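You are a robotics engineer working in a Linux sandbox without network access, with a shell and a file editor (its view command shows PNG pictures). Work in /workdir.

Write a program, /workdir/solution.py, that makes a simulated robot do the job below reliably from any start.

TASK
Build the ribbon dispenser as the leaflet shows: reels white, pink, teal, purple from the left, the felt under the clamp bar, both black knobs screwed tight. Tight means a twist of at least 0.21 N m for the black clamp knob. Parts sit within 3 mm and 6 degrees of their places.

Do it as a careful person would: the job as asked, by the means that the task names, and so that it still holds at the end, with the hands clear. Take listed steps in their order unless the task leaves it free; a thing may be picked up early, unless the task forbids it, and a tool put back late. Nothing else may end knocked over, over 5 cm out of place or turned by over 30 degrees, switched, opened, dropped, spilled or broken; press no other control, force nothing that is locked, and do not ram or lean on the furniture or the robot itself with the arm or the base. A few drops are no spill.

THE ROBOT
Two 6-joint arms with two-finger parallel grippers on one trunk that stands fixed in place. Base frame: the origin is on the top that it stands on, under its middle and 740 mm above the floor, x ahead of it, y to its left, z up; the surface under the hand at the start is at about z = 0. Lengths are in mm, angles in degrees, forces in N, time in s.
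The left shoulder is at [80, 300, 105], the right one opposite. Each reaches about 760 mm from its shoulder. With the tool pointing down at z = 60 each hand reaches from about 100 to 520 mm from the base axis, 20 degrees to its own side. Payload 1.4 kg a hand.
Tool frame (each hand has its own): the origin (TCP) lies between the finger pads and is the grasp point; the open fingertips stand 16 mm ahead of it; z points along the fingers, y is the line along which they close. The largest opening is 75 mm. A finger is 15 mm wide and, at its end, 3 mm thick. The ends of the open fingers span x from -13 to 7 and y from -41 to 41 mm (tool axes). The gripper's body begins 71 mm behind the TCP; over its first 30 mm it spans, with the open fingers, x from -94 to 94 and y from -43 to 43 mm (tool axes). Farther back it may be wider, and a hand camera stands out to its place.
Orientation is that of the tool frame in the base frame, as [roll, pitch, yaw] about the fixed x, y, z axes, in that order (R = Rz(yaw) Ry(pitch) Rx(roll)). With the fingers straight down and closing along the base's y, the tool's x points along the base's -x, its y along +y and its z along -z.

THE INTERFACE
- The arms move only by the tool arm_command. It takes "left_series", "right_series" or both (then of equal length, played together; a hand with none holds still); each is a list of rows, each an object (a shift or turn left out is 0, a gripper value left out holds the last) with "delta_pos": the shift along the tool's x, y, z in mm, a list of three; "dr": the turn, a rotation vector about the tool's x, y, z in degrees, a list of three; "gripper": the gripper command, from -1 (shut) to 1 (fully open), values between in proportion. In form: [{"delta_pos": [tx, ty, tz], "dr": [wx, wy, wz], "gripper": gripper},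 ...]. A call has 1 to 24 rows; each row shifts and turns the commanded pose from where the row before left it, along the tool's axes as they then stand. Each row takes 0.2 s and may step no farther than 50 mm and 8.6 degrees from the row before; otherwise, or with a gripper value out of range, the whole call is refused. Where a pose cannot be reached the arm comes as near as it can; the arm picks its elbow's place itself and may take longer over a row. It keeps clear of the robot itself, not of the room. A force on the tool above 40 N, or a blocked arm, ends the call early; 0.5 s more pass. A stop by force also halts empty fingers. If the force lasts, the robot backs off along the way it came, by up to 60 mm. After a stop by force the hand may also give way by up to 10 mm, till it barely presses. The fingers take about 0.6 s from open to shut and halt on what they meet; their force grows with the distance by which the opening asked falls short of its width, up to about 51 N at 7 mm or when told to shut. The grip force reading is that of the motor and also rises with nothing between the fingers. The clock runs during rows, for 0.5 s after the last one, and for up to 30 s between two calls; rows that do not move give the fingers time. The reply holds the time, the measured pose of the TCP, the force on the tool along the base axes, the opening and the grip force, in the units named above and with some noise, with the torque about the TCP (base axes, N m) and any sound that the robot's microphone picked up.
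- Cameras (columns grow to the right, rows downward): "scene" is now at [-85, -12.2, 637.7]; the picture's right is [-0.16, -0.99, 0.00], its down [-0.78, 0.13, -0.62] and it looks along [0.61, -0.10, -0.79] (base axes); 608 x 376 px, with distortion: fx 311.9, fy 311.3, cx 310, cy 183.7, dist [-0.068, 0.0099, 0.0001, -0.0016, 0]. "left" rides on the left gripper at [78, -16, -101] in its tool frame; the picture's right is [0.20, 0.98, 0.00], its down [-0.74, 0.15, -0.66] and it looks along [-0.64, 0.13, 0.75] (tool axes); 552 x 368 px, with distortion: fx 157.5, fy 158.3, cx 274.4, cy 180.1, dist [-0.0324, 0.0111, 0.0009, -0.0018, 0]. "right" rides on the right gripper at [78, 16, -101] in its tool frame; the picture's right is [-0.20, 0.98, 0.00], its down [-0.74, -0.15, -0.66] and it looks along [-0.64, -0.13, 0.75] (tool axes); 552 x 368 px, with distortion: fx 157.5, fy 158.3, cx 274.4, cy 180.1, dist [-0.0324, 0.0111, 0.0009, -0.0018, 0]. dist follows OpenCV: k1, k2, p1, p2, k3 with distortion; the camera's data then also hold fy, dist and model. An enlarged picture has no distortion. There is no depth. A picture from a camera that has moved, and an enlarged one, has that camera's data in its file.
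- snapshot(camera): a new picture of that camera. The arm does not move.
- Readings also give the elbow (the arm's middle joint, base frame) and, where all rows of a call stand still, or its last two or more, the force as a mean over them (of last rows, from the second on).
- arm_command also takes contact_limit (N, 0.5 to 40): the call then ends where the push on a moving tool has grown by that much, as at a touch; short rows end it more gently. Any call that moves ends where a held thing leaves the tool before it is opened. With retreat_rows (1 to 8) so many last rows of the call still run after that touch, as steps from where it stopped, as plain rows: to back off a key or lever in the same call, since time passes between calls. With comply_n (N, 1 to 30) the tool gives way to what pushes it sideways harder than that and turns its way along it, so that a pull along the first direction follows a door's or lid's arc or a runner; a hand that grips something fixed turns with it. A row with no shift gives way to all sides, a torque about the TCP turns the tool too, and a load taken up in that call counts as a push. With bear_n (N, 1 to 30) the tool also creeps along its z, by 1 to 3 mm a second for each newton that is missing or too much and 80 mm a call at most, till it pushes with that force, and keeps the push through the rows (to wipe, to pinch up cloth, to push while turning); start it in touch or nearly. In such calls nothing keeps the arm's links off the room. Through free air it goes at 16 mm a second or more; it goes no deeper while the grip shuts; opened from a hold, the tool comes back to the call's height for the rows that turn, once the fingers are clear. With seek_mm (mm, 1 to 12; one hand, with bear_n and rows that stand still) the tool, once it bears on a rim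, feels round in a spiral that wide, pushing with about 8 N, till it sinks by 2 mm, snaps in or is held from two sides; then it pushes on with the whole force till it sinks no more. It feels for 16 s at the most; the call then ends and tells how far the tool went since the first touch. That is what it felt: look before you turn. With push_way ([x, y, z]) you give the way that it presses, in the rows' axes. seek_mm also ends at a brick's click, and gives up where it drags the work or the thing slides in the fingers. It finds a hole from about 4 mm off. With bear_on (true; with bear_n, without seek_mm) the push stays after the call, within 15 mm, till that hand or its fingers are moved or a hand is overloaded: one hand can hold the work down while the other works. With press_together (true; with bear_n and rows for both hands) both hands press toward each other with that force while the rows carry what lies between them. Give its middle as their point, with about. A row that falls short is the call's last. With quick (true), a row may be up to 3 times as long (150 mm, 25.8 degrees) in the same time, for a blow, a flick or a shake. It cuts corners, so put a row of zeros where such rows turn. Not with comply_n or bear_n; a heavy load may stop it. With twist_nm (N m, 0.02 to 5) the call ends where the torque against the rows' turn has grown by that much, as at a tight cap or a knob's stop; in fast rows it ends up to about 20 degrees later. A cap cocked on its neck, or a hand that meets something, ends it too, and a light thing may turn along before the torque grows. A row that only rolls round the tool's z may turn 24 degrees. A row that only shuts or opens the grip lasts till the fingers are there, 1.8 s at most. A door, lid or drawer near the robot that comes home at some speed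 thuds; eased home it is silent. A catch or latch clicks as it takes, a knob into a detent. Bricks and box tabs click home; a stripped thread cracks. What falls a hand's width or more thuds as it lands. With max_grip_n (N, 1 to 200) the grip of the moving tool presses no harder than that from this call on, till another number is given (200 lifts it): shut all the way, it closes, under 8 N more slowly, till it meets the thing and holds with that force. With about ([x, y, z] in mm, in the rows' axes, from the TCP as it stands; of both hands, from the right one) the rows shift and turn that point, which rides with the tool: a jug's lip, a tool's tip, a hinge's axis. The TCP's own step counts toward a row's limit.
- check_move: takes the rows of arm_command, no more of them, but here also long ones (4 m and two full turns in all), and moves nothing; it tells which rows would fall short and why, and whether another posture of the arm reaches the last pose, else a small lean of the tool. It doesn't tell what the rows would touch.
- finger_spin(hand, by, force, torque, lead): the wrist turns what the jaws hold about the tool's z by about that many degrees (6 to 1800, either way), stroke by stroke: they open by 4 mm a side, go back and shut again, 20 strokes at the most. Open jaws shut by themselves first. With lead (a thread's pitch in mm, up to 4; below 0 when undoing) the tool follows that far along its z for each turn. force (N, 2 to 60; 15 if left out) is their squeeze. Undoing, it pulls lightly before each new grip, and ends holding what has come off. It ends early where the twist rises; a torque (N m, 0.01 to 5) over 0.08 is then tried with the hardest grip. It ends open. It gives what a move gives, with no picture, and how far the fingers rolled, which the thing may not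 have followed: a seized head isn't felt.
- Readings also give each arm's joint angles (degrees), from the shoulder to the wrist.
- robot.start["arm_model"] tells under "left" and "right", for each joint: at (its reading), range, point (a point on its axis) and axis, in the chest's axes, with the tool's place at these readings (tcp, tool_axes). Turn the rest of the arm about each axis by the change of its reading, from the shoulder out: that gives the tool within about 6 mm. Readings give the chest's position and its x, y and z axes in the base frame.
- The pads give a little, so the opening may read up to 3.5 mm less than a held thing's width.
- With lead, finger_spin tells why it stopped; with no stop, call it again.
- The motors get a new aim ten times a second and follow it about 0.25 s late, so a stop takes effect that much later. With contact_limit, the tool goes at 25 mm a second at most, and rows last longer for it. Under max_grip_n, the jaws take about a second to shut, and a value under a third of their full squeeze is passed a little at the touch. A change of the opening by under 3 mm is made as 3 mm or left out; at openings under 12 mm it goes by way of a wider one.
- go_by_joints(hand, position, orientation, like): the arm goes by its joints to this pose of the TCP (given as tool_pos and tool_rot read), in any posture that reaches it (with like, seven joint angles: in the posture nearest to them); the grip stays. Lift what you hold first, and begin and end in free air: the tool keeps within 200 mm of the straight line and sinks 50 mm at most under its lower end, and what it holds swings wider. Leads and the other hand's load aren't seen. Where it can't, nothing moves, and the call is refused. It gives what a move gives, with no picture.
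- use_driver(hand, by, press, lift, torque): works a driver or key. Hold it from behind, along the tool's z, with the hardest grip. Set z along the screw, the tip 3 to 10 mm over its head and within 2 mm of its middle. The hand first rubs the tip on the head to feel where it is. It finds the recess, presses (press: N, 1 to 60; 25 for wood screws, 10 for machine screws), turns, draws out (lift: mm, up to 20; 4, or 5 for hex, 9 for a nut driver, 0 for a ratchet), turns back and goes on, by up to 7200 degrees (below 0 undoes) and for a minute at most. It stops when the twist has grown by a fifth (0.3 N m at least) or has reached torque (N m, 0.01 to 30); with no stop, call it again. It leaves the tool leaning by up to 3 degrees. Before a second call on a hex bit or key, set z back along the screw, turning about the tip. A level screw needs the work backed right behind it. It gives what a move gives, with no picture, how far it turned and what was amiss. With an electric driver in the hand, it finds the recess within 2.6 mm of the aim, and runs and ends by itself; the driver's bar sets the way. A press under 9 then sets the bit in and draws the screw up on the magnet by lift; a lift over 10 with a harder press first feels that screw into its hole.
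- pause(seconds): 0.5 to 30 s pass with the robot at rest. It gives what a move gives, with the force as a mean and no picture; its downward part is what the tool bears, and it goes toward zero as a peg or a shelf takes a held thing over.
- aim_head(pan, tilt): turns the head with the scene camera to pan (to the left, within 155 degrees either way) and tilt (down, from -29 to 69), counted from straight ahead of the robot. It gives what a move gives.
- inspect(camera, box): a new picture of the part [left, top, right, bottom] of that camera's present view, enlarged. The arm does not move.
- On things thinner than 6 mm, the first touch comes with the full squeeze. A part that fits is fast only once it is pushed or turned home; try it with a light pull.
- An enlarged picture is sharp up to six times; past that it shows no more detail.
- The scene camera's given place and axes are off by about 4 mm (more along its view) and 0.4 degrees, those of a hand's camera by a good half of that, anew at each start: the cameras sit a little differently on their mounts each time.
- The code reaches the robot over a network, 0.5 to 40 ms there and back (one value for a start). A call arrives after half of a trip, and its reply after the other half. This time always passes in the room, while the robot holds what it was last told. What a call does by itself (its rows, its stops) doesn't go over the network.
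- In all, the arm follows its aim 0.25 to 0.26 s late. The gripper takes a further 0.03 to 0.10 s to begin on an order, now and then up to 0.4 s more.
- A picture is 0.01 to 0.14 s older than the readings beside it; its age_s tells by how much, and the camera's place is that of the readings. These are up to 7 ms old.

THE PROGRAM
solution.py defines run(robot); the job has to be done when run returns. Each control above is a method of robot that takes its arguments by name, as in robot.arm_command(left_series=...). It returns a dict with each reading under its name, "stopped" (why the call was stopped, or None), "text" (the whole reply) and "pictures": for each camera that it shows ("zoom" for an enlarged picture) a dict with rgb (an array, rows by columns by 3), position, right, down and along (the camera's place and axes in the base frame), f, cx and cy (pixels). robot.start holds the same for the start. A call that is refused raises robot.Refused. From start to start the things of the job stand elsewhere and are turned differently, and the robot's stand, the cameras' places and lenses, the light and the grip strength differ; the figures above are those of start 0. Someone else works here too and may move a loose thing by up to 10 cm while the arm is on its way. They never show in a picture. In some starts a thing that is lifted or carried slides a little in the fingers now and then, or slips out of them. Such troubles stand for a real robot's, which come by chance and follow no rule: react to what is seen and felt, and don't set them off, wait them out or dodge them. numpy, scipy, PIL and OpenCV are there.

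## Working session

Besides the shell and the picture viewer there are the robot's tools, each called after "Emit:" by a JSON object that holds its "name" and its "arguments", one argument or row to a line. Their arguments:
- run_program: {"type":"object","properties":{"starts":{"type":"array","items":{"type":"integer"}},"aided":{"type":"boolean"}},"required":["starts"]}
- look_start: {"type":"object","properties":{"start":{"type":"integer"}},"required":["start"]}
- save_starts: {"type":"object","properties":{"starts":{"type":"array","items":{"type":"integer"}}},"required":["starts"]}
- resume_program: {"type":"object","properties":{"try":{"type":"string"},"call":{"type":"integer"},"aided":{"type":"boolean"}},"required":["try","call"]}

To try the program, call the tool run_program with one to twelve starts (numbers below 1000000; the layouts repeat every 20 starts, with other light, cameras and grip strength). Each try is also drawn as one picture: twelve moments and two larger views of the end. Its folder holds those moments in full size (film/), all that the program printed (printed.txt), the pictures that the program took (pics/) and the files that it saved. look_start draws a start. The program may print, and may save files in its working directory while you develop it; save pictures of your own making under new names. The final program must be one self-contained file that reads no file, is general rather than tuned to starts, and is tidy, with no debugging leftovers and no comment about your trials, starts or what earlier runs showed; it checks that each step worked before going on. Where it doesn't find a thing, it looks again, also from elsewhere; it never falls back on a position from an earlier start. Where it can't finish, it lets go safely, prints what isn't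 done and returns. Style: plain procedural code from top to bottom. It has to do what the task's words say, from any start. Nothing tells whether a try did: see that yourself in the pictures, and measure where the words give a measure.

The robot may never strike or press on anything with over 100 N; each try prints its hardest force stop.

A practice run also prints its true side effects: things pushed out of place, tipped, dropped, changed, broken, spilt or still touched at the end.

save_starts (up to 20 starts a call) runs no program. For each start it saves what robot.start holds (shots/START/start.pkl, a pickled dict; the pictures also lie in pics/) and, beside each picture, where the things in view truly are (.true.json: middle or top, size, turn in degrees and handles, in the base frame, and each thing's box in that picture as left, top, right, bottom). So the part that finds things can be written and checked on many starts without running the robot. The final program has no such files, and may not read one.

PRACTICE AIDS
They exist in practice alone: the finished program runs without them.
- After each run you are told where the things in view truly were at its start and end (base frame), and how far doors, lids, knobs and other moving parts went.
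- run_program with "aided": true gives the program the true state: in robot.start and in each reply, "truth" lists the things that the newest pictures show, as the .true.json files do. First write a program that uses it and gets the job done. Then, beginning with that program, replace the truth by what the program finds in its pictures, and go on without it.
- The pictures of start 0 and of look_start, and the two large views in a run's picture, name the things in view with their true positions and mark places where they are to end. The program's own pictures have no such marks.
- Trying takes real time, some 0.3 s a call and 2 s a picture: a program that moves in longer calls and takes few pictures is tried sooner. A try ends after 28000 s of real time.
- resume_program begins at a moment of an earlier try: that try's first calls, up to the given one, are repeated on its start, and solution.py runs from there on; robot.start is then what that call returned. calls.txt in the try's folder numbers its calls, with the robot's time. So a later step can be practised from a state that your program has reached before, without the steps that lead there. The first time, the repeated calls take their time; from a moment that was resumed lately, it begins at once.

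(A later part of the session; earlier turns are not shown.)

```bash
cd /workdir && cat src/e_look.py src/f_route.py
```

```text
# ---------------------------------------------------------------- looking at the things

def kind_of(name):
    return "reel" if name in REEL_ORDER else name.split()[0]


def body_of(job, name):
    """A part as a body. It lies by itself, sits on the base, or is in a hand, where it may have slipped."""
    holder = job["holder"].get(name)
    chain = [holder, "slip", name] if holder in SIDE else [holder, name] if holder else [name]
    return make_body(name, SHAPES[kind_of(name)], chain, -0.3 if name in BOARDS else 0.3)


def place_of(job, name):
    return chained(job["frames"], body_of(job, name)["chain"])


def hand_over(job, name, holder):
    """From now on the part moves with holder (None: it lies by itself)."""
    T = place_of(job, name)
    job["frames"][name] = inv(job["frames"][holder]) @ T if holder else T
    job["holder"][name], job["frames"]["slip"] = holder, np.eye(4)


def tool_for(job, name, T):
    """The pose of the tool that brings the held part to T."""
    return T @ inv(job["frames"]["slip"] @ job["frames"][name])


def load_of(job, hand):
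    return [name for name, holder in job["holder"].items() if holder == hand]


def fingers_of(job, hand, opening=None):
    half = (opening or job["arms"][hand]["opening"]) / 2
    return [make_body(f"{hand} finger {side}", FINGERS[side], [hand, pose((0, side * half, 0))]) for side in (-1, 1)]


def scenery(job):
    """Everything that may hide an edge from a camera."""
    bodies = [body_of(job, name) for name in job["holder"]] + [make_body("robot", form, []) for form in (FEET, SHOULDERS)]
    for hand, arm in job["arms"].items():
        points, cube = forward(arm, arm["joints"])[2], np.vstack(prism(circle(38, count=8), -34, 34, 2))
        links = shape(solids=[(points[k] + cube, points[k + 1] + cube) for k in (0, 1, 2)])
        bodies += fingers_of(job, hand) + [make_body("palm", PALM, [hand], 2.0), make_body("arm", links, [], 1.0, hand),
                                           make_body("camera", CAMERAS[hand], [hand], 1.0, hand)]
    return bodies


def corners_of(job, *names):
    return np.vstack([carry(place_of(job, n), points) for n in names for _, points in SHAPES[kind_of(n)]["solids"]])


def look(job, camera, points=None, margin=8.0):
    """A new view: the camera's whole picture, or an enlarged one around points (with a margin in mm)."""
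    whole = job["whole"][camera]
    if points is None:
        return make_view(job["robot"].snapshot(camera=camera)["pictures"][camera], whole["chain"])
    local = carry(inv(chained(job["frames"], whole["chain"])), points)
    local[:, 2] = np.maximum(local[:, 2], 20)
    pixels, room = project(whole, local), margin * whole["focal"] / local[:, 2:]
    low, high = np.clip([(pixels - room).min(axis=0), (pixels + room).max(axis=0)], 0, whole["size"])
    half = np.maximum((high - low) / 2, whole["size"] / 11)
    middle = np.clip((low + high) / 2, half, whole["size"] - half)
    box = [int(v) for v in np.r_[middle - half, middle + half]]
    return make_view(job["robot"].inspect(camera=camera, box=box)["pictures"]["zoom"], whole["chain"])


def fit(job, views, names, spreads, coarse=()):
    """Fit the frames in spreads to the named parts' edges. Each (frame, parts) in coarse is searched for first."""
    frames = job["frames"]
    seats = {name: STEPS[step][1] for name, step in job["done"].items() if name in names and name not in spreads}
    spreads = {name: np.array(spread, float) for name, spread in {**spreads, **{n: PLAY[kind_of(n)] for n in seats}}.items()}
    expected, others = {**frames, **seats}, scenery(job)
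    for frame, parts in coarse:
        search(frames, views, [body_of(job, n) for n in parts], others, {frame: spreads[frame]})
    met, doubt = refine(frames, views, [body_of(job, n) for n in names], others, spreads, expected)
    log(job, 'fit', {k: round(float(v), 2) for k, v in met.items()}, *[f"{k}: {step_between(expected[k], frames[k])} +-{doubt[k]}" for k in spreads if k not in seats])  # DBG
    for view in views: shot(job, view, [body_of(job, n) for n in names], others)  # DBG
    for hand in job["arms"]:
        if hand in spreads:
            learn_offsets(job, hand)
    return met


def calibrate_mount(job, hand):
    """Place the hand's camera on the hand by looking at the open fingers. Returns whether they were seen well."""
    frames, mount = job["frames"], hand + " mount"
    view = look(job, hand, carry(frames[hand], [(6, y, z) for y in (-58, 58) for z in (16, -45)]), 3)
    spreads, expected = {mount: np.array([2.5, 2.5, 4.5, 0.2, 0.2, 0.2])}, dict(frames)
    search(frames, [view], fingers_of(job, hand), [], spreads)
    met = refine(frames, [view], fingers_of(job, hand), [], spreads, expected)[0]
    log(job, 'mount', hand, met, step_between(expected[mount], frames[mount]))  # DBG
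    shot(job, view, fingers_of(job, hand), [])  # DBG
    if min(met.values()) < 0.75:
        frames[mount] = expected[mount]
    return min(met.values()) >= 0.75


def begin(robot):
    start = robot.start
    job = {"robot": robot, "frames": {"scene": camera_pose(start["pictures"]["scene"])}, "holder": {}, "done": {}, "misses": [],
           "arms": {hand: make_arm(start, hand) for hand in SIDE}, "mishaps": (Failed, robot.Refused, ValueError),
           "whole": {"scene": make_view(start["pictures"]["scene"], ["scene"])}}
    take_reading(job, start)
    for hand in SIDE:
        job["frames"][hand + " mount"] = inv(job["frames"][hand]) @ camera_pose(start["pictures"][hand])
        job["whole"][hand] = make_view(start["pictures"][hand], [hand, hand + " mount"])
    return job


# ---------------------------------------------------------------- keeping clear

DIRECTIONS = np.vstack([np.eye(3), *(carry(pose(y=-rise), (1, 0, 0)) @ pose(z=turn)[:3, :3]
                                     for rise in (0, 25, 45, 65) for turn in range(0, 360, 45))])


def solids_of(frames, bodies):
    """The bodies' convex solids in the robot's frame: planes, corners, and extents along x, y, z and other directions."""
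    found = []
    for body in bodies:
        T = chained(frames, body["chain"])
        for planes, points in body["shape"]["solids"]:
            points = carry(T, points)
            extents = points @ DIRECTIONS.T
            found.append((planes @ inv(T), points, extents.min(axis=0), extents.max(axis=0)))
    return found


def obstacles(job, hand, without=()):
    names = [name for name, holder in job["holder"].items() if holder != hand and name not in without]
    bodies = [body_of(job, name) for name in names]
    if "base" in names:
        bodies += [make_body("backdrop", STUDS_AND_BACKDROP, ["base"]), make_body("feet", FEET, [])]
    return solids_of(job["frames"], bodies)


def separation(solids, others, least=30.0):
    """The least distance between two sets of solids, counted up to least. It is negative where they overlap."""
    for planes, points, low, high in solids:
        for other_planes, other_points, other_low, other_high in others:
            apart = max(np.max(low - other_high), np.max(other_low - high))
            if apart < least:
                apart = max(apart, np.max((other_points @ planes[:, :3].T).min(axis=0) + planes[:, 3]),
                            np.max((points @ other_planes[:, :3].T).min(axis=0) + other_planes[:, 3]))
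                least = min(least, apart)
    return least


def bodies_of_hand(job, hand, opening=None):
    return fingers_of(job, hand, opening) + [make_body("", form, [hand]) for form in (PALM, CAMERAS[hand])]


def clearance(job, hand, poses, others, opening=None, floor=True):
    """The least distance of the hand and its load at these poses from the other solids, and from the table."""
    bodies = bodies_of_hand(job, hand, opening) + [body_of(job, name) for name in load_of(job, hand)]
    solids = [found for T in poses for found in solids_of({**job["frames"], hand: T}, bodies)]
    return separation(solids, others, min([30.0] + [low[2] for _, _, low, _ in solids if floor]))


def least_room(arm, poses):
    """The least room that the joints have left at these poses."""
    joints, rooms = None, []
    for T in poses:
        joints, room = solve_joints(arm, T, joints)
        rooms.append(room)
        if room < -50:
            break
    return min(rooms)


def stations(A, B, stride=25.0):
    whole = gap(A, B)
    count = int(max(np.linalg.norm(whole[:3]) / stride, np.linalg.norm(whole[3:]) / 12)) + 1
    return [bridged(A, whole * k / count) for k in range(count + 1)]


def pushed_out(T):
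    """T moved straight away from the nearer shoulder, if it is close to that."""
    outward = (T[:3, 3] - (SHOULDER_X, np.copysign(SHOULDER_Y, T[1, 3]), 0)) * (1, 1, 0)
    return moved(T, unit(outward) * max(0, 175 - np.linalg.norm(outward)))


def clear_of_robot(job, hand, T):
    """Whether the hand can come down to T. Close to a shoulder, the robot is asked."""
    if np.allclose(pushed_out(T), T):
        return True
    arm, above = job["arms"][hand], moved(T, (0, 0, 45))
    way = [arm["aim"], pointing((260, SHOULDER_Y * SIDE[hand], 130), 0, 12), pushed_out(above), above, T]
    rows = [row for A, B in zip(way, way[1:]) for row in rows_between(A, B, 1000, 360)]
    answer = job["robot"].check_move(**{hand + "_series": rows})["text"]
    log(job, 'check', step_between(pointing((0, 0, 0)), T)[3:], answer[:150])  # DBG
    return "every row is in reach" in answer


def halfway(arm, A, B):
    """The pose midway between A and B, turned as it is when the joints have gone half their way."""
    M = forward(arm, (solve_joints(arm, A)[0] + solve_joints(arm, B)[0]) / 2)[0]
    M[:3, 3] = (A[:3, 3] + B[:3, 3]) / 2
    return M


def plan_way(job, hand, goal, opening):
    """The corners of the lowest way across to above goal that is clear of everything."""
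    arm, start, others = job["arms"][hand], job["frames"][hand], obstacles(job, hand)
    opening, shoulders = max(opening or 0, arm["opening"]), solids_of({}, [make_body("robot", SHOULDERS, [])])
    best, wanted = None, 24 if load_of(job, hand) else 16
    for height in min(start[2, 3], goal[2, 3]) + np.arange(0, 150, 15):
        for tilt in (0, 12, 25):
            A, B = lifted(arm, start, height, tilt), lifted(arm, goal, height, tilt)
            corners = [A, pushed_out(A), halfway(arm, pushed_out(A), pushed_out(B)), pushed_out(B), B]
            legs = [stations(a, b) for a, b in zip(corners, corners[1:])]
            room = least_room(arm, sum(legs, []))
            clear = min(clearance(job, hand, sum(legs, []), others, opening),
                        clearance(job, hand, legs[1] + legs[2], shoulders, opening) + wanted)
            merit = min(clear, wanted) + 0.5 * min(room, 3) - 0.01 * height - 0.01 * tilt
            if best is None or merit > best[0]:
                best = merit, corners, clear, room
            if room >= 3:
                break
        if best[2] >= wanted and best[3] >= 3:
            break
    log(job, 'travel', hand, 'z', round(best[1][0][2, 3]), round(best[1][-1][2, 3]), 'clear', round(best[2], 1), 'room', round(best[3], 1))  # DBG
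    return best[1]


def travel(job, hand, goal, opening=None):
    """Go up, across and down to goal."""
    arm = job["arms"][hand]
    for _ in range(3):
        start, way = job["frames"][hand], plan_way(job, hand, goal, opening)
        stop = move(job, hand, lifted(arm, start, min(start[2, 3] + 25, way[0][2, 3]), 0), *way, goal, opening=opening)
        if stop is None:
            return
        if stop != "out of reach":
            break
    raise Failed(f"the {hand} arm was stopped on its way")


def reach(job, hand, goal, tolerance=1.0, stride=8.0, tries=3):
    """Go straight to a goal nearby, and make up for what the arm trails."""
    arm = job["arms"][hand]
    for _ in range(tries):
        if send(job, hand, [bridged(arm["aim"], gap(job["frames"][hand], goal))], stride):
            raise Failed(f"the {hand} hand met something")
        if np.linalg.norm(gap(job["frames"][hand], goal)[:3]) < tolerance:
            break


def park(job, hand):
    spot = pointing((135, 490 * SIDE[hand], 150), 35 * SIDE[hand], 8)
    if np.linalg.norm(gap(job["frames"][hand], spot)) > 40:
        travel(job, hand, spot)
```

```bash
cd /workdir && cat src/g_handle.py
```

```text
# ---------------------------------------------------------------- picking and placing

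ROUGH, FINE = (6, 6, 6, 2.5, 2.5, 2.5), (2, 2, 2, 0.5, 0.5, 0.5)
LYING, SEATED = (3, 3, 3, 2, 2, 2), (1, 1, 2.5, 1.5, 1.5, 0.7)
SLIP = np.array([1, 0.3, 1, 0.4, 2.5, 0.4])    # a held part moves mostly between the pads, and turns about their normal
HALF_TURN, KNOB_TURNS = pose(z=180), [pose(z=turn) for turn in range(0, 360, 20)]

# Ways into an entry: poses counted from it, of which the first is still clear above it. A reel barely fits between
# its uprights, so one flange goes in first and presses its upright aside.
STRAIGHT = [[pose((0, 0, 4.5)), pose((0, 0, -5))]]
FLANGE_FIRST = [[pose((0, side * y, z), -12 * side) for y, z in ((0, 10.5), (0, 3.3), (6.5, 2.8), (6.5, 2.8), (6.5, -6))]
                for side in (-1, 1)]


def tip_at(point, yaw, tilt):
    """The tool's pose with the middle of the fingertips' ends at point."""
    return pointing(point, yaw, tilt) @ pose((0, 0, -16))


def strip_handling(force, level, deep, let_go):
    """On its battens a strip can be taken with the fingertips below it; on a flat top it cannot."""
    return {"hands": ("left", "right"), "width": 22, "force": force, "open": 42, "entry": STUD_TOP - level, "let go": let_go,
            "grips": [tip_at((0, 24, tip + 0.1 * tilt), -90, tilt) for tip in (-deep, 0.5) for tilt in (5, 15, 25, 35)],
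            "alike": [np.eye(4), HALF_TURN], "probes": [(0, -STUD_Y, 0), (0, STUD_Y, 0)], "tolerance": (0.9, 0.9),
            "ways in": STRAIGHT, "rests": 0}


HANDLING = {
    "felt": strip_handling(15, BASE_TOP, 4, (2.5, 8.5)),
    "bar": strip_handling(35, BASE_TOP + THICKNESS["felt"], 2, (-1.5, 4.5)),
    "knob": {"hands": ("right", "left"), "width": 26, "force": 35, "open": 44, "entry": STUD_TOP - CLAMP_TOP, "let go": (1, 7),
             "grips": [tip_at((0, 0, 2 + 0.1 * abs(tilt)), 0, tilt) for tilt in (5, 20, 35, -8, -20, -32, 48)],
             "alike": [flip @ turn for flip in (np.eye(4), pose(KNOB_HEIGHT * UP, 180)) for turn in KNOB_TURNS],
             "probes": [(0, 0, 0)], "tolerance": (0.8, 0.8),
             "ways in": STRAIGHT, "rests": 5.7},
    "upright": {"hands": ("left", "right"), "width": 11.5, "force": 200, "open": 28, "entry": TAB, "let go": (-4.7, 1.3),
                "grips": [pointing((14, 0, 62), 0, tilt) for tilt in (25, 32, 40, 48)], "alike": [np.eye(4), HALF_TURN],
                "probes": [(-30, 0, 0), (30, 0, 0)], "tolerance": (0.7, 0.6), "ways in": STRAIGHT, "rests": 0},
    "reel": {"hands": ("right", "left"), "width": 29.5, "force": 30, "open": 46, "entry": 39.7, "let go": (8, 12),
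             "grips": [tip_at((0, 0, tip), 0, tilt) for tip in (13, 20) for tilt in (25, 32, 40, 48)],
             "alike": [flip @ pose(y=turn) for flip in (np.eye(4), HALF_TURN) for turn in range(0, 360, 15)],
             "probes": [(-9, 0, -24), (9, 0, -24)], "tolerance": (1.5, 1.2), "ways in": FLANGE_FIRST, "rests": 0}}


def spare(cost, width, opening, force, grips, stands, passes=False):
    return {"cost": cost, "width": width, "open": opening, "force": force, "grips": grips, "stands": stands, "passes": passes}


def by_faces(tilts):
    return [pose(MIDDLES["upright"]) @ pointing((0, 0, 0), 0, tilt) @ pose((0, 0, -28)) for tilt in tilts]


def by_tab(tilts):
    return [tip_at((0, 0, 4), 90, tilt) @ pose((0, 0, 2)) for tilt in tilts]


# Ways to set a part down so that it can be taken to its seat. For a part that has fallen there are spare grips: from
# these it is passed to the other hand, or set down in a way that brings it a step nearer.
STANDS = {**{strip: [resting(strip, y=y) for y in (0, 45, -45)] for strip in THICKNESS},
          "knob": [resting("knob", x) @ turn for x in (0, 35) for turn in KNOB_TURNS[:18 if x else 1]],
          "upright": [resting("upright")], "reel": [resting("reel", x, y) for x in (0, 15, -15) for y in (0, 20, -20)]}
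SPARE_GRIPS = {
    **{strip: [spare(10, thickness, 24, 15, [pose(MIDDLES[strip], y=y) @ tip_at((0, 24, 0), -90, 10) for y in (90, -90)],
                     STANDS[strip])] for strip, thickness in THICKNESS.items()},
    "knob": [spare(10, 26, 38, 35, [tip_at(MIDDLES["knob"], 0, tilt) @ pose((0, 0, 6)) for tilt in (70, 85, -70)], STANDS["knob"]),
             spare(15, 13, 24, 25, [pose(MIDDLES["knob"], x=90) @ tip_at((0, 0, tip), 0, 0) for tip in (-3, 5)],
                   [resting("knob", 90)])],
    "upright": [spare(8, 11.5, 28, 200, by_faces((50, -45, 0)), STANDS["upright"]),
                spare(10, 59, 75, 50, by_tab((-90, -105, -120, -75)), [resting("upright", x) for x in (90, -90)], True),
                spare(11, 11.5, 28, 200, by_faces((135, -135, 180, 90, -90)), [resting("upright", y=y) for y in (90, -90, 180)], True),
                spare(15, 59, 75, 50, by_tab((90, 110, 125)), [resting("upright", x) for x in (90, -90)], True)],
    "reel": [spare(10, 51, 68, 20, [tip_at((0, -14.3 * np.sign(tilt), 0), 90, tilt) @ pose((0, 0, 9)) for tilt in (45, -45, 55)],
                   STANDS["reel"]),
             spare(12, 47, 68, 20, [tip_at((0, 0, -4), 90, tilt) for tilt in (0, -20)], STANDS["reel"])]}


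def standing(job):
    return [name for name, holder in job["holder"].items() if holder not in SIDE]


def place_hand(job, hand):
    """Find the hand's true pose from all that its camera sees."""
    return fit(job, [look(job, hand)], standing(job), {hand: ROUGH}, [(hand, standing(job))])


def cramped(arm, poses, wanted):
    """The cost of poses at which the joints have less room than wanted."""
    room = least_room(arm, poses)
    return 0.6 * max(0, wanted - room) + 3 * max(0, 2 - room)


def best_seat(job, hand, name, seat, grip):
    """How cramped the hand is when it puts the part in with this grip, and the seat: a knob's is turned to suit."""
    rule, base = HANDLING[kind_of(name)], job["frames"]["base"]
    seats = [seat @ turn for turn in KNOB_TURNS] if kind_of(name) == "knob" else [seat]
    costs = [cramped(job["arms"][hand], [moved(base @ T @ grip, (0, 0, z)) for z in (0, rule["entry"] + 15)], 8)
             + 0.06 * (base @ T @ grip)[0, 0] for T in seats]
    return min(costs), seats[np.argmin(costs)]


def drawn_back(T, distance):
    """A tool pose moved upward, within the plane of its finger pads."""
    return moved(T, distance * unit(UP - T[2, 1] * T[:3, 1]))


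def plan_grip(job, name, seat):
    """The best way to take a part: its merit, the hand, the kind of grip, the grip, and a turn of the part onto its like."""
    rule, lying = HANDLING[kind_of(name)], place_of(job, name)
    best, shoulders = (-30,), solids_of({}, [make_body("robot", SHOULDERS, [])])
    for hold in [rule] + SPARE_GRIPS[kind_of(name)]:
        for rank, hand in enumerate(rule["hands"]):
            arm, things = job["arms"][hand], obstacles(job, hand, BOARDS + (name,))
            boards = obstacles(job, hand, [n for n in job["holder"] if n not in BOARDS])
            for order, grip in enumerate(hold["grips"]):
                most = -hold.get("cost", 0) - 1.5 * rank - 0.3 * order
                if most < best[0]:
                    break
                cost, goal = best_seat(job, hand, name, seat, grip) if hold is rule else (0, None)
                for turn in rule["alike"]:
                    T = lying @ turn @ grip
                    aim = job["frames"]["base"] @ goal @ grip if hold is rule else pointing((0, 0, 0), -30 * SIDE[hand])
                    merit = most - cost - 0.005 * np.linalg.norm(gap(T, aim)[3:])
                    merit -= 3 * sum(np.linalg.norm(gap(T, miss)) < 18 for miss in job["misses"])
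                    if T[2, 2] > -0.5 or merit < best[0]:
                        continue
                    merit -= cramped(arm, [T, drawn_back(T, 45)], 6)
                    if merit > best[0]:
                        clear = clearance(job, hand, [T, drawn_back(T, 25)], things, hold["open"], False)
                        merit -= max(0, 8 - clear) + max(0, -clear)
                        merit -= 2 * max(0, 1 - clearance(job, hand, [T], boards, hold["open"]))
                        merit -= 0.15 * max(0, 10 - clearance(job, hand, [T], shoulders, hold["open"], False))
                    if merit > best[0] and clear_of_robot(job, hand, T):
                        best = merit, hand, hold, grip, turn
    log(job, 'PLAN', name, round(best[0], 1), *([best[1], 'cost', best[2].get('cost', 0), 'tilt', round(180 - lean(best[3])), 'z', (lying @ best[4] @ best[3])[:3, 2], solve_joints(job['arms'][best[1]], lying @ best[4] @ best[3])[0].round()] if len(best) > 1 else []))  # DBG
    return best


def clear_way(job, hand):
    """Send the other hand aside."""
    if -SIDE[hand] * job["frames"][OTHER[hand]][1, 3] < 400:
        park(job, OTHER[hand])


def see_lying(job, hand, name):
    views, before = [look(job, hand, corners_of(job, name), 15)], job["frames"][name]
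    for scale in (1, 3):
        if fit(job, views, standing(job), {hand: FINE, name: scale * np.array(LYING)}, [(name, [name])])[name] > 0.45 + 0.05 * scale:
            return
        job["frames"][name] = before
    raise Failed(f"{name} is not where it was")


def grips(job, hand):
    """Whether the fingers stand as far apart as the grip in use wants them."""
    return abs(job["arms"][hand]["opening"] - job["hold"]["width"]) < max(4, 0.16 * job["hold"]["width"])


def find_held(job, hand, name):
    """Find the part in the hand: it may have slid down and swung between the pads. Returns whether it was found."""
    frames, views, trials = job["frames"], [look(job, hand, corners_of(job, name), 15)], []
    down, before = -frames[hand][2, :3] * (1, 0, 1), frames["slip"]
    for slide, swing in [(0, 0)] + [(slide, swing) for slide in (6, 18) for swing in (0, -15, 15, -30, 30)]:
        frames["slip"] = pose(slide * down, y=swing) @ before
        met = fit(job, views, [name], {"slip": (4 if slide else 2.5) * SLIP}, [("slip", [name])])[name]
        trials.append((met - 0.08 * bool(slide), frames["slip"]))
        if met > 0.76 and not slide:
            break
    met, best = max(trials, key=lambda trial: trial[0])
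    frames["slip"] = best if met > 0.5 else before
    return met > 0.5


def see_held(job, hand, name):
    if not (grips(job, hand) and find_held(job, hand, name)):
        raise Failed(f"{name} is not in the hand as it should be")


def close_on(job, hand, name, hold, grip):
    """Bring the open hand to a part, guided by its camera, and shut it."""
    frames = job["frames"]
    travel(job, hand, drawn_back(frames[name] @ grip, 45), hold["open"])
    place_hand(job, hand)
    for height in (22, 0):
        see_lying(job, hand, name)
        reach(job, hand, drawn_back(frames[name] @ grip, height), 1.2, tries=2 if height else 3)
    see_lying(job, hand, name)
    if np.linalg.norm(gap(frames[hand], frames[name] @ grip)[:3]) > 1.8:
        reach(job, hand, frames[name] @ grip)
    log(job, 'GRIP', name, step_between(frames[name] @ grip, frames[hand]))  # DBG
    set_grip(job, hand, 0, hold["force"])
    job["hold"] = hold
    hand_over(job, name, hand)


def take(job, name, seat):
    """Pick a loose part up, if possible with a grip that suits its seat."""
    frames, plan = job["frames"], plan_grip(job, name, seat)
    if len(plan) == 1:
        raise Failed(f"no way to take hold of {name}")
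    _, hand, hold, grip, turn = plan
    frames[name] = frames[name] @ turn
    job["misses"].append(frames[name] @ grip)
    clear_way(job, hand)
    close_on(job, hand, name, hold, grip)
    reach(job, hand, moved(frames[hand], (0, 0, 30)), tries=1)
    see_held(job, hand, name)
    job["misses"] = []
    log(job, 'HELD', name, step_between(inv(grip), frames["slip"] @ frames[name]))  # DBG


def plan_pass(job, name, seat):
    """A pose in which both hands can hold the part, the other hand's grip, and a turn of the part onto its like."""
    giver, rule, held = job["holder"][name], HANDLING[kind_of(name)], tool_for(job, name, pose())
    taker, giving, best = OTHER[giver], solids_of({giver: held}, bodies_of_hand(job, giver, 75)), (-15, None)
    for grip in rule["grips"]:
        for turn in rule["alike"]:
            apart = clearance(job, taker, [turn @ grip], giving, rule["open"], False)
            most = -best_seat(job, taker, name, seat, grip)[0] - 0.2 * (30 - apart) - 2 * max(0, 15 - apart)
            for angles in Rotation.random(3000, 0).as_euler("xyz", degrees=True) if most > best[0] else []:
                T = pose((320, 0, 190), *angles) @ pose(-MIDDLES[kind_of(name)])
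                tools = {giver: T @ held, taker: T @ turn @ grip}
                if all(A[2, 2] < -0.3 and SIDE[hand] * A[1, 2] < -0.45 for hand, A in tools.items()):
                    merit = most - sum(0.2 * cramped(job["arms"][hand], [A, drawn_back(A, 60)], 30) for hand, A in tools.items())
                    best = max(best, (merit, (T, grip, turn)), key=lambda option: option[0])
    log(job, 'PASS', name, round(best[0], 1), *([] if best[1] is None else [f"{h} {A[:3, 2]} {solve_joints(job['arms'][h], A)[0].round()}" for h, A in ((giver, best[1][0] @ held), (taker, best[1][0] @ best[1][2] @ best[1][1]))]))  # DBG
    return best[1]


def pass_on(job, name, T, grip, turn):
    """Hold the part out at T for the other hand, and let go when that has it."""
    frames, giver = job["frames"], job["holder"][name]
    travel(job, giver, tool_for(job, name, T))
    place_hand(job, giver)
    see_held(job, giver, name)
    hand_over(job, name, None)
    frames[name] = frames[name] @ turn
    try:
        close_on(job, OTHER[giver], name, HANDLING[kind_of(name)], grip)
        see_held(job, OTHER[giver], name)
    except job["mishaps"]:
        hand_over(job, name, giver)
        raise
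    set_grip(job, giver, min(75, job["arms"][giver]["opening"] + 18))
    move(job, giver, frames[giver] @ pose((0, 0, -50)), stride=8)
    see_held(job, OTHER[giver], name)


def plan_rest(job, name, seat):
    """A pose on the free table to set the held part down in, and from which it is easy to take again."""
    hand, base, grip = job["holder"][name], job["frames"]["base"], tool_for(job, name, pose())
    spots = [(base[0, 3] / 2 - 8, y, 0) for y in (0, 60, -60, 120, -120)]
    spots += [carry(base, (x, 505 * SIDE[hand], 0)) for x in (40, -30)]
    others, options = obstacles(job, hand) + solids_of({}, [make_body("robot", SHOULDERS, [])]), []
    for stand in (T for T in job["hold"].get("stands", STANDS[kind_of(name)]) if (T @ grip)[2, 2] < -0.45):
        for yaw in range(0, 360, 30):
            merit, best = -12, None
            for rank, spot in enumerate(spots):
                T = pose(spot, z=yaw) @ stand
                here = -0.1 * rank - cramped(job["arms"][hand], [T @ grip, moved(T @ grip, (0, 0, 40))], 8)
                if here > merit:
                    here -= 0.3 * max(0, 25 - clearance(job, hand, [T @ grip], others, 75, False))
                    here -= 2 * max(0, -1 - clearance(job, hand, [T @ grip], []))
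                if here > merit and clear_of_robot(job, hand, T @ grip):
                    merit, best = here, T
            if best is not None:
                there = {**job, "frames": {**job["frames"], name: best}, "holder": {**job["holder"], name: None}}
                options.append((merit + plan_grip(there, name, seat)[0], best))
        if options and max(merit for merit, _ in options) > -4:
            break
    if not options:
        raise Failed(f"no place to set {name} down")
    merit, T = max(options, key=lambda option: option[0])
    log(job, 'REST', name, round(merit, 1), step_between(pose(), T), 'z', (T @ grip)[:3, 2], solve_joints(job['arms'][hand], T @ grip)[0].round())  # DBG
    return T


def set_down(job, name, seat):
    """Set the held part down on the table, and draw the hand away."""
    hand, T = job["holder"][name], plan_rest(job, name, seat)
    clear_way(job, hand)
    travel(job, hand, moved(tool_for(job, name, T), (0, 0, 30)))
    place_hand(job, hand)
    find_held(job, hand, name)
    for height in (8, -1.5):
        reach(job, hand, moved(tool_for(job, name, T), (0, 0, height)), 1.5, 4, tries=2)
    set_grip(job, hand, job["arms"][hand]["opening"] + 18)
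    job["frames"][name], job["holder"][name] = T, None
    reach(job, hand, drawn_back(job["frames"][hand], 45), tries=1)


def built_up(job):
    return ["base"] + [name for name, holder in job["holder"].items() if holder == "base"]


def look_at_seat(job, hand, name, seat):
    """Views of a part near its seat, with the base around it. A strip's far end is seen by the head."""
    base = job["frames"]["base"]
    if name in THICKNESS:
        return [look(job, hand, carry(base @ seat, np.vstack(prism(rectangle(65, 60, 40, 60), 0, 40, 2)))),
                look(job, "scene", carry(base @ seat, np.vstack(prism(rectangle(22, 45, 8, -75), 0, 40, 2))))]
    around = np.vstack(prism(rectangle(58, 50, 5, np.clip(seat[1, 3], -80, 80)), BASE_TOP, BASE_TOP + 1, 2))
    return [look(job, hand, np.vstack([corners_of(job, name), carry(base, around)]))]


def watch(job, hand, name, seat):
    """Find the held part and the base in the same pictures. Returns how far its probe points are from their places."""
    built, probes = built_up(job), HANDLING[kind_of(name)]["probes"]
    met = fit(job, look_at_seat(job, hand, name, seat), built + [name], {hand: FINE, "slip": SLIP},
              [(hand, built), ("slip", [name])])
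    if met[name] < 0.66:
        see_held(job, hand, name)
    if max(met[n] for n in built if kind_of(n) in ("base", "upright")) < 0.5:
        raise Failed("the base is not where it was")
    return carry(inv(job["frames"]["base"] @ seat) @ place_of(job, name), probes) - probes


def steer(job, hand, name, goal, lead=None, detour=(), share=1.0, stride=4.0):
    """Take the held part toward goal (in the base's frame), with the steps of a detour laid over the way.

    The command leads the arm by lead, or by as much as it does now."""
    arm, frames = job["arms"][hand], job["frames"]
    miss = gap(frames[hand], tool_for(job, name, frames["base"] @ goal))
    aim = bridged(arm["read"], share * miss + (gap(arm["read"], arm["aim"]) if lead is None else lead))
    whole = gap(arm["aim"], aim)
    way = [bridged(arm["aim"], whole * k / len(detour) + step) for k, step in enumerate(detour, 1)]
    if send(job, hand, way + [aim], stride):
        raise Failed(f"{name} met something")


def line_up(job, hand, name, hover):
    """Bring the held part to hover. It arrives by the same stroke each time, so that the joints' friction repeats."""
    across = unit(np.cross(UP, job["frames"][hand][:3, 3] - job["arms"][hand]["point"][0]))
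    stroke = [np.r_[10 * UP + 4 * across, 1.5, 1.5, 2], np.r_[10 * UP, 0, 0, 0]]
    watch(job, hand, name, hover)
    share = 1.0
    for _ in range(6):
        steer(job, hand, name, hover, detour=stroke, share=share)
        miss = watch(job, hand, name, hover)
        aside = np.max(np.abs(miss[:, :2]) / HANDLING[kind_of(name)]["tolerance"])
        log(job, 'MISS', step_between(job["frames"]["base"] @ hover, place_of(job, name)), round(aside, 1), 'hover', 0)  # DBG
        if aside < 1 and np.abs(miss[:, 2]).max() < 2.5:
            break
        share = 0.7 if np.abs(miss).max() < 2.5 else 1.0


def dip(job, hand, name, way):
    """Lead the part along a way into its entry. Returns whether it went in."""
    for goal in way:
        steer(job, hand, name, goal)
    miss = watch(job, hand, name, way[-1])
    log(job, 'MISS', step_between(job["frames"]["base"] @ way[-1], place_of(job, name)), round(miss[:, 2].max(), 1), 'dip', 0)  # DBG
    if 3 <= miss[:, 2].max() < 4.6:
        steer(job, hand, name, way[-1])
        miss = watch(job, hand, name, way[-1])
        log(job, 'MISS', step_between(job["frames"]["base"] @ way[-1], place_of(job, name)), round(miss[:, 2].max(), 1), 'dip', 0)  # DBG
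    return miss[:, 2].max() < 3 and np.abs(miss[:, :2]).max() < 4


def lower(job, hand, name, seat, lead):
    """Lower the part that has entered; where it catches, sway it slowly under a light push. Returns whether it is down."""
    rule, frames, stuck = HANDLING[kind_of(name)], job["frames"], 0
    height = step_between(frames["base"] @ seat, place_of(job, name))[2]
    for step in range(12):
        goal = moved(seat, (0, 0, max(height - (6 if stuck else 11), rule["let go"][0])))
        if step:
            lead = lead + gap(frames[hand], tool_for(job, name, frames["base"] @ goal)) * (0.6, 0.6, 0, 0.6, 0.3, 0.6)
        turn = 90 + 35 * (stuck // 2) * (-1) ** stuck
        sway = [np.r_[carry(pose(z=turn + 170 * k), (4, 0, 0)), 0, 0, 0.8 * (-1) ** (k + stuck)] for k in range(2) if stuck]
        steer(job, hand, name, goal, lead, sway, stride=0.8 if stuck else 4)
        now = watch(job, hand, name, seat)[:, 2].max()
        log(job, 'MISS', step_between(job["frames"]["base"] @ seat, place_of(job, name)), round(now, 1), 'lower', stuck)  # DBG
        if now < rule["let go"][1] + 0.3 * stuck:
            return True
        stuck, height = stuck + 1 if height - now < 1.5 else 0, now
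        if stuck > 4:
            break
    return False


def insert(job, hand, name, seat):
    """Feed the held part into its seat. Where it catches, lift it and try again a little to the side."""
    arm, rule = job["arms"][hand], HANDLING[kind_of(name)]
    for attempt in range(8):
        dither = carry(pose(z=137 * attempt), (0.35 * ((attempt + 1) // 3), 0, rule["entry"]))
        hover, *way = [seat @ moved(T, dither) for T in rule["ways in"][attempt % len(rule["ways in"])]]
        line_up(job, hand, name, hover)
        above, lead = arm["aim"], gap(arm["read"], arm["aim"])
        if dip(job, hand, name, way) and lower(job, hand, name, seat, lead):
            return
        if send(job, hand, [lifted(arm, arm["aim"], above[2, 3] + 8, 0), above], 4):
            break
    raise Failed(f"{name} does not go in")


def see_seated(job, hand, name, seat):
    """How far the part is from its seat: mm sideways, mm too high, and degrees of tilt; endless if it is not seen."""
    probes, before = HANDLING[kind_of(name)]["probes"], job["frames"][name]
    met = fit(job, look_at_seat(job, hand, name, seat), built_up(job), {hand: FINE, name: SEATED},
              [(hand, ["base"]), (name, [name])])
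    T = inv(seat) @ job["frames"][name]
    log(job, 'FINAL', name, step_between(pose(), T), round(met[name], 2))  # DBG
    if met[name] < 0.5:
        job["frames"][name] = before
        return np.inf, np.inf, np.inf
    return np.linalg.norm(T[:2, 3]), np.max((carry(T, probes) - probes)[:, 2]), lean(T)


def sits(job, hand, name, seat):
    """Whether a part that no hand holds has come to rest in its seat. If so, it belongs to the base from now on."""
    rests = HANDLING[kind_of(name)]["rests"]
    job["frames"][name], job["holder"][name] = moved(seat, (0, 0, rests)), "base"
    aside, high, tilt = see_seated(job, hand, name, seat)
    if aside > 2 or high > rests + 2.2 or tilt > 4:
        hand_over(job, name, None)
    return job["holder"][name] == "base"


def put_in(job, name, seat):
    """Carry the held part to its seat, let it go there, and see that it has come to rest as it should."""
    rule, frames, hand = HANDLING[kind_of(name)], job["frames"], job["holder"][name]
    seat = best_seat(job, hand, name, seat, tool_for(job, name, pose()))[1]
    clear_way(job, hand)
    travel(job, hand, tool_for(job, name, moved(frames["base"] @ seat, (0, 0, rule["entry"] + rule["ways in"][0][0][2, 3] + 18))))
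    see_held(job, hand, name)
    place_hand(job, hand)
    insert(job, hand, name, seat)
    set_grip(job, hand, rule["width"] + 9)
    hand_over(job, name, None)
    move(job, hand, moved(frames[hand], (0, 0, 42 if kind_of(name) == "upright" else 30)), stride=8)
    if not sits(job, hand, name, seat):
        raise Failed(f"{name} is not down in its place")
```

```bash
cd /workdir && cat src/h_screw.py src/i_find.py
```

```text
# ---------------------------------------------------------------- screwing the knobs down

TIGHT_READING = 0.55    # N m as read: about 0.1 of it is the wrist's friction, the rest is twice the least twist asked


def plan_strokes(job, name):
    """The hand that can turn the knob farthest in one stroke, the yaw at which a stroke begins, and its angle."""
    centre, best = place_of(job, name)[:3, 3], (0,)
    for hand, arm in job["arms"].items():
        things, free = obstacles(job, hand, [n for n in job["holder"] if n in (name, "felt", "bar")]), 0
        for yaw in range(-210, 211, 15):
            poses = [pointing(centre + (0, 0, z), yaw) for z in (21, 60)]
            outward = centre - arm["point"][0]
            fine = (abs(yaw - np.degrees(np.arctan2(outward[1], outward[0]))) < 130 and least_room(arm, poses) > 5
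                    and clearance(job, hand, poses[:1], things, 40, False) > 8)
            free = free + 1 if fine else 0
            angle = min(180, (free - 1) // 2 * 30)
            merit = angle - 0.05 * np.linalg.norm(outward) + 0.01 * free
            if angle >= 60 and merit > best[0]:
                best = merit, hand, yaw - ((free - 1) * 15 - angle) / 2, angle
    log(job, 'STROKES', name, best)  # DBG
    if not best[0]:
        raise Failed(f"no hand can turn {name}")
    return best[1:]


def roll(job, hand, angle, pace, **options):
    """Turn the tool about its z. Returns the twist that it then exerts, and whether the torque stopped it."""
    arm, count = job["arms"][hand], int(np.ceil(abs(angle) / pace))
    reply = take_reading(job, job["robot"].arm_command(**{hand + "_series": [{"dr": [0, 0, angle / count]}] * count}, **options))
    arm["aim"] = arm["read"] if reply["stopped"] or "out of reach" in reply["text"] else arm["aim"] @ pose(z=angle)
    log(job, 'roll', round(angle), reply[hand + "_moment"], reply[hand + "_contact_force"], arm["opening"], (reply["stopped"] or '')[:60])  # DBG
    return reply[hand + "_moment"][2], bool(reply["stopped"])


def screw_down(job, name, seat):
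    """Turn the knob down stroke by stroke, till it is on the bar and bears the twist."""
    frames = job["frames"]
    hand, first, angle = plan_strokes(job, name)

    def above_knob(height):
        return pointing(carry(frames["base"] @ seat, (0, 0, frames[name][2, 3] - seat[2, 3] + height)), first)

    def turned():
        return (first - heading(frames[hand] @ pointing((0, 0, 0))) + 60) % 360 - 60

    clear_way(job, hand)
    travel(job, hand, above_knob(50), 42)
    place_hand(job, hand)
    reach(job, hand, above_knob(35), tries=1)
    for _ in range(int(3600 / angle)):
        aside, high, tilt = see_seated(job, hand, name, seat @ pose(z=heading(frames[name]) - heading(seat)))
        if aside > 2.5 or high > 9:
            if frames[name][2, 3] - seat[2, 3] > 4.5:
                hand_over(job, name, None)
            raise Failed(f"{name} is not on its stud")
        reach(job, hand, above_knob(20.5), 1.3)
        if set_grip(job, hand, 0, 200 if high < 2.2 else 30) < 20:
            raise Failed(f"the fingers missed {name}")
        if high > 4:
            send(job, hand, [moved(job["arms"][hand]["aim"], (0, 0, -3))])
        twist, held = roll(job, hand, angle, 12, twist_nm=0.2)
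        firm = 0
        while held and firm < 2 and turned() < angle + 6:
            twist = roll(job, hand, 3, 3)[0]
            firm = firm + 1 if twist > TIGHT_READING else 0
            held = twist > 0.1 or high < 1.2
        set_grip(job, hand, 42)
        if firm == 2:
            reach(job, hand, moved(frames[hand], (0, 0, 30)), tries=1)
            if see_seated(job, hand, name, seat @ pose(z=heading(frames[name]) - heading(seat)))[1] > 2:
                raise Failed(f"{name} is jammed above the bar")
            log(job, 'TIGHT', name, twist)  # DBG
            return
        roll(job, hand, -turned(), 16)
    raise Failed(f"{name} does not get tight")


# ---------------------------------------------------------------- finding the things

# A part's colour against the table's: red over green, blue over green and brightness, all as logarithms.
COLOURS = {"base": (0.32, -0.44, -0.42), "rack": (0.14, -0.28, -0.25), "tray": (0.14, -0.28, -0.25),
           "felt": (-0.56, -0.46, -0.8), "bar": (0.01, 0.02, -0.2), "knob": (0.0, 0.05, -1.35),
           "upright": (0.34, -0.46, -0.8), "white": (0.01, 0.0, -0.05), "pink": (0.57, 0.27, -0.55),
           "teal": (-1.05, 0.04, -1.0), "purple": (0.33, 0.7, -0.65)}

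# The ways that a part can rest on a level support, each with the angle after which it looks the same again; and the
# ways that it can lie after a fall, leaning on something.
RESTS = {"base": [(pose(), 360)], "rack": [(pose(z=-90), 180)], "tray": [(pose(), 180)],
         "felt": [(pose(), 180)], "bar": [(pose(), 180)],
         "knob": [(pose(), 1), (pose((0, 0, 3), y=28), 360), (resting("knob", y=90), 180)],
         "upright": [(pose((0, 0, -8)), 180), (resting("upright", x=90), 360)],
         "reel": [(resting("reel"), 180), (resting("reel", x=77), 360)]}
TUMBLES = {**{strip: [resting(strip, x, y) for x in (0, 5, 10, 16) for y in (0, 90)] for strip in THICKNESS},
           "knob": [resting("knob", x) for x in (15, 30, 45, 60, 75)],
           "upright": [resting("upright", x, y) for x in range(0, 90, 18)
                       for y in np.linspace(0, 360, round(20 * np.cos(np.radians(x))), endpoint=False)],
           "reel": [moved(resting("reel", x), (0, 0, z)) for x in range(0, 91, 15) for z in (0, 45)]}
OUTLOOKS = [("left", pointing((270, -130, 190), -90, 30), (150, -330)), ("right", pointing((270, 130, 190), 90, 30), (150, 330)),
            ("right", pointing((330, -380, 170), -10, 15), (380, -400)), ("left", pointing((330, 300, 170), 0, 15), (380, 300)),
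            ("left", pointing((370, 20, 160), -35, 15), (400, 0))]
TABLE_CELLS = [(x, y) for y in (0, 220, -220, 440, -440) for x in (380, 160)]


def from_above(job, views):
    """Views from one place, redrawn as if the camera looked straight down, with a pixel for each mm of the table."""
    camera = chained(job["frames"], views[0]["chain"])
    x, y = np.meshgrid(np.arange(-40, 680), np.arange(760, -760, -1))
    table = carry(inv(camera), np.c_[x.ravel(), y.ravel(), np.zeros(x.size)])
    canvas = np.zeros((*x.shape, 3), np.uint8)
    for view in views:
        pixels = np.where(table[:, 2:] > 20, project(view, table), -9).reshape(*x.shape, 2).astype(np.float32)
        cv2.remap(view["rgb"], pixels, None, cv2.INTER_LINEAR, canvas, cv2.BORDER_TRANSPARENT)
    picture = {"rgb": canvas, "f": camera[2, 3], "cx": camera[0, 3] + 40.5, "cy": 760.5 - camera[1, 3]}
    view = make_view(picture, views[0]["chain"] + [inv(camera) @ pose(camera[:3, 3], x=180)])
    red, green, blue = np.log(view["smooth"] + 8).transpose(2, 0, 1)
    tints = np.dstack([red - green, blue - green, (red + green + blue) / 3])
    near = np.s_[260:-260:4, 100:480:4]
    off_boards = support(job, "table", np.c_[x[near].ravel(), y[near].ravel()]).reshape(x[near].shape) == 0
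    middle = tints[near][canvas[near].any(axis=2) & off_boards]
    low, high = np.percentile(middle[:, 2], (65, 92))
    view["tints"] = tints - np.median(middle[(middle[:, 2] >= low) & (middle[:, 2] <= high)], axis=0)
    view["bare"] = 1 / (1 + (np.linalg.norm(view["tints"][:, :, :2], axis=2) / 0.16) ** 4)
    return view


def likeness(job, view, name):
    """How well each pixel has the part's colour: the hue counts most. Pixels that show another known part do not."""
    colour = np.array(COLOURS[name.split()[0]], np.float32)
    depth, (u, v) = np.linalg.norm(colour[:2]), unit(colour[:2])
    axes = np.array([(u, v, 0), (-v, u, 0), (0, 0, 1)]).T / (0.1 + 0.35 * depth, 0.1 + 0.12 * depth, 0.45 - 0.25 * colour[2])
    alike = 1 / (1 + np.sum(((view["tints"] - colour) @ axes.astype(np.float32)) ** 2, axis=2) ** 2)
    others = [body_of(job, other) for other in standing(job) if other != name and kind_of(other) == kind_of(name)]
    for _, points, _, _ in solids_of(job["frames"], others):
        pixels = project(view, carry(inv(chained(job["frames"], view["chain"])), points))
        cv2.fillConvexPoly(alike, cv2.convexHull(pixels.astype(np.int32)), 0.25)
    return alike


def pixel_values(image, spots, *layer):
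    row, column = (np.clip(spots[..., k] + 0.5, 0, image.shape[-1 - k] - 1).astype(int) for k in (1, 0))
    return image[(*layer, row, column)]


def colour_fit(view, name, alike, outline):
    """How well the inside of an outline has the part's colour. For some, that colour must also end at the outline."""
    if kind_of(name) in ("rack", "tray", "knob"):
        outward = (7 if name not in BOARDS else 10) * unit(outline - outline.mean(axis=-2, keepdims=True))
        around = pixel_values(view["bare"], outline + outward) if name in BOARDS else 1 - pixel_values(alike, outline + outward)
        return np.sqrt(np.minimum(1, 1.7 * np.mean(pixel_values(alike, outline - outward) * around, axis=-1)))
    trios = np.random.default_rng(0).integers(outline.shape[-2], size=(3, 40))
    return np.sqrt(pixel_values(alike, sum(outline[..., pick, :] for pick in trios) / 3).mean(axis=-1))


def support(job, name, places):
    """The height of the table or board at these places."""
    level = np.zeros(len(places))
    boards = [body_of(job, board) for board in BOARDS if board in job["holder"] and name not in BOARDS]
    for planes, _, _, high in solids_of(job["frames"], boards):
        sides = planes[np.abs(planes[:, 2]) < 0.5]
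        level = np.where(np.all(places @ sides[:, :2].T + sides[:, 3] < 0, axis=1), np.maximum(level, high[2]), level)
    return np.where(level > 4, np.maximum(level, BATTEN_TOP), level) if name in THICKNESS else level


def guess_poses(job, view, name, alike, rest, period, centre):
    """For each turn of the resting part, its likeliest place around centre, with a score for its edges and colour."""
    shifts = np.stack(np.meshgrid(*[np.arange(-120.0, 121, 4)] * 2), axis=2).reshape(-1, 2)
    for other in standing(job):
        if other != name and (other in BOARDS) == (name in BOARDS):
            apart = np.linalg.norm(centre + shifts - place_of(job, other)[:2, 3], axis=1)
            shifts = shifts[apart > (150 if name in BOARDS else 20)]
    shifts = np.c_[shifts, support(job, name, centre + shifts)]
    form, distances, guesses = SHAPES[kind_of(name)], edge_distances(view)[:, 1:-1, 1:-1], []
    size = np.linalg.norm(carry(rest, form["edges"][:, :3])[:, :2], axis=1).max()
    for yaw in np.arange(0, period, np.clip(400 / size, 3, 20)):
        T = pose((*centre, 0), z=yaw) @ rest
        body = make_body(name, form, ["shift", T])
        pixels, normals, weights, slopes = visible_edges({**job["frames"], "shift": pose()}, view, body, [], ["shift"])
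        if len(pixels) < 10:
            continue
        pick = np.searchsorted(np.cumsum(weights), np.linspace(0.005, 0.995, 64) * weights.sum())
        pixels, slopes = pixels[pick], slopes[pick, :, :3]
        turn = np.round(np.degrees(np.arctan2(normals[pick, 1], normals[pick, 0])) / 15).astype(int) % 12
        middles = pixels.mean(axis=0) + (shifts @ slopes.mean(axis=0).T)[:, None] + circle(6, count=4)
        likely = shifts if name in BOARDS else shifts[pixel_values(alike, middles).max(axis=1) > 0.3]
        if len(likely):
            outlines = pixels + (likely @ slopes.reshape(-1, 3).T).reshape(len(likely), -1, 2)
            edges = np.mean(1 / (1 + (pixel_values(distances, outlines, turn) / 3.5) ** 2), axis=1)
            best = np.argsort(-edges)[:len(edges) if name in BOARDS else 60]
            score = edges[best] * colour_fit(view, name, alike, outlines[best])
            guesses.append((score.max(), moved(T, likely[best[score.argmax()]])))
    return guesses


def judge_pose(job, view, name, alike, T, loose):
    """Refine a guessed pose, on its support or loose in space. Returns how well it then fits (0 to 1), and the pose."""
    middle, others = carry(T, MIDDLES[kind_of(name)]), scenery(job)
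    shift, swing = pose(middle), 6 if 15 < lean(T) < 80 else 0.3
    spread = 4, 4, 6 if name == "base" else 0.5, swing, swing, 5.0
    if loose:
        sight = chained(job["frames"], view["chain"])[:3, 3] - middle
        shift[:3, :3], spread = Rotation.align_vectors([sight], [UP])[0].as_matrix(), (4, 4, 12, 7, 7, 7.0)
    frames, spreads = {**job["frames"], "shift": shift}, {"shift": np.array(spread)}
    body = make_body(name, SHAPES[kind_of(name)], ["shift", inv(shift) @ T])
    for _ in range(2 * loose):
        search(frames, [view], [body], others, spreads, 1000)
    met = refine(frames, [view], [body], others, spreads, {"shift": shift})[0][name]
    pixels, _, weights, _ = visible_edges(frames, view, body, others)
    seen = weights.sum() / max(1, visible_edges(frames, view, body, [])[2].sum())
    merit = met * colour_fit(view, name, alike, pixels) * min(1, 0.35 + seen) * (1 - lean(T) / 900) if len(pixels) > 10 else 0.0
    rivals = [body_of(job, n) for n in standing(job) if n != name and (n in BOARDS) == (name in BOARDS)]
    if separation(solids_of(frames, [body]), solids_of(frames, rivals)) < -6:
        merit = 0.0
    log(job, '   guess', name, loose, round(met, 2), round(seen, 2), round(merit, 2), step_between(pose(), chained(frames, body["chain"])))  # DBG
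    return merit - 0.04 * loose, chained(frames, body["chain"])


def locate(job, view, name, cells, loose):
    """The best fit of the part around these places in a view from above: resting on its support, or lying anyhow."""
    alike, results, kind = likeness(job, view, name), [(0.0, None)], kind_of(name)
    for rests in [RESTS[kind] + [(T, 360) for T in TUMBLES[kind]]] if loose else [[rest] for rest in RESTS[kind]]:
        guesses, chosen = [g for cell in cells for rest in rests for g in guess_poses(job, view, name, alike, *rest, cell)], []
        for _, T in sorted(guesses, key=lambda guess: -guess[0])[:300]:
            if len(chosen) < (16 if loose else 4) and all(np.linalg.norm(gap(T, A) * (1, 1, 1, 0.5, 0.5, 0.5)) > 9 for A in chosen):
                chosen.append(T)
        if loose:
            chosen += [place_of(job, name)] + [moved(job["frames"]["base"] @ seat, (0, 0, z)) for what, seat in STEPS
                                               if kind_of(what) == kind for z in (0, HANDLING[kind]["entry"])]
        results += [judge_pose(job, view, name, alike, T, loose) for T in chosen]
    return max(results, key=lambda result: result[0])


def survey(job):
    """A sharp view of the whole table from the head, joined from enlarged pictures."""
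    width, height = job["whole"]["scene"]["size"]
    boxes = [[int(x * width), int(y * height), int((x + 0.36) * width), int((y + 0.36) * height)]
             for y in (0.29, 0.64) for x in (0.0, 0.32, 0.64)]
    pictures = [job["robot"].inspect(camera="scene", box=box)["pictures"]["zoom"] for box in boxes]
    return from_above(job, [make_view(picture, ["scene"]) for picture in pictures])


def overview(job, hand, spot):
    """A view from above, taken by a hand's camera."""
    clear_way(job, hand)
    travel(job, hand, spot, 75)
    place_hand(job, hand)
    width, height = job["whole"][hand]["size"]
    boxes = [[int(x * width), 0, int((x + 0.55) * width), int(0.55 * height)] for x in (0.0, 0.45, 0.225)]
    pictures = [job["robot"].inspect(camera=hand, box=box)["pictures"]["zoom"] for box in boxes]
    return from_above(job, [look(job, hand)] + [make_view(picture, job["whole"][hand]["chain"]) for picture in pictures])


def spot_in(job, view, name, least):
    """Look for a thing in a view from above: where it was, near there, then all over the table. Notes where it lies."""
    least, known = least + (0.1 if kind_of(name) in ("knob", "base") else 0), name in job["holder"]
    results = [judge_pose(job, view, name, likeness(job, view, name), place_of(job, name), False) if known else (0.0, None)]
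    if results[0][0] < least + 0.1:
        ways = (False, True) if known and name not in BOARDS else (False,)
        results += [locate(job, view, name, [usual_place(job, name)], loose) for loose in ways]
    if max(merit for merit, _ in results) < least + 0.1:
        results.append(locate(job, view, name, TABLE_CELLS, False))
    merit, T = max(results, key=lambda result: result[0])
    log(job, 'SPOT', name, round(merit, 2), T is not None and step_between(pose(), T))  # DBG
    job['merit'] = merit  # DBG
    if merit > least:
        job["frames"][name], job["holder"][name] = T, None
    return merit > least


def usual_place(job, name):
    """Where to begin looking for a thing: where it was last, else on its board, which lies beside the base."""
    board, side = ("tray", -1) if kind_of(name) in ("tray", "knob", "reel") else ("rack", 1)
    for known in (name, board):
        if known in job["holder"] and (name != "base" or known == name):
            return place_of(job, known)[:2, 3]
    return np.array([300.0, -60]) if name == "base" else carry(job["frames"]["base"], (0, 290 * side, 0))[:2]


def face_table(job):
    """Turn the head to the middle of the table."""
    take_reading(job, job["robot"].aim_head(pan=0, tilt=52))
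    picture = job["robot"].snapshot(camera="scene")["pictures"]["scene"]
    job["frames"]["scene"], job["whole"]["scene"] = camera_pose(picture), make_view(picture, ["scene"])


def take_stock(job):
    """With the arms aside, find the base, the boards and the loose parts that the head can see."""
    for hand in SIDE:
        park(job, hand)
    frames, view = job["frames"], survey(job)
    if spot_in(job, view, "base", 0.62):
        frames["scene"] = moved(frames["scene"], (0, 0, -frames["base"][2, 3]))
        frames["base"] = pose((*frames["base"][:2, 3], 0), z=heading(frames["base"]))
    elif "base" not in job["holder"]:
        raise Failed("the base is not to be seen")
    job["lost"] = [name for name in ("rack", "tray", *PARTS) if not job["holder"].get(name) and not spot_in(job, view, name, 0.55 if name in BOARDS else 0.62)]
    shot(job, view, [body_of(job, n) for n in job["holder"]], scenery(job))  # DBG


def outlook_over(place):
    """The hand on the side of a place on the table, and a pose from which its camera sees that place."""
    hand = "left" if place[1] > 0 else "right"
    shoulder = np.array([SHOULDER_X, SHOULDER_Y * SIDE[hand]])
    outward = place - shoulder
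    spot = shoulder + unit(outward) * np.clip(np.linalg.norm(outward) - 130, 185, 400)
    return hand, pointing((*spot, 160), np.degrees(np.arctan2(outward[1], outward[0])), 10)


def look_closer(job, name):
    """Look at a part with a hand's camera; for a lost one, from one side after the other. Returns that hand."""
    near, lost = usual_place(job, name), name in job["lost"]
    outlooks = [outlook[:2] for outlook in sorted(OUTLOOKS, key=lambda outlook: np.linalg.norm(outlook[2] - near))]
    outlooks.insert(0 if name in job["holder"] else 1, outlook_over(near))
    for hand, spot in outlooks:
        view = overview(job, hand, spot)
        found = spot_in(job, view, name, 0.55)
        shot(job, view, [body_of(job, n) for n in job["holder"]], scenery(job))  # DBG
        if found or not lost:
            job["lost"] = [other for other in job["lost"] if other != name]
            return hand
    raise Failed(f"{name} is nowhere to be seen")
```

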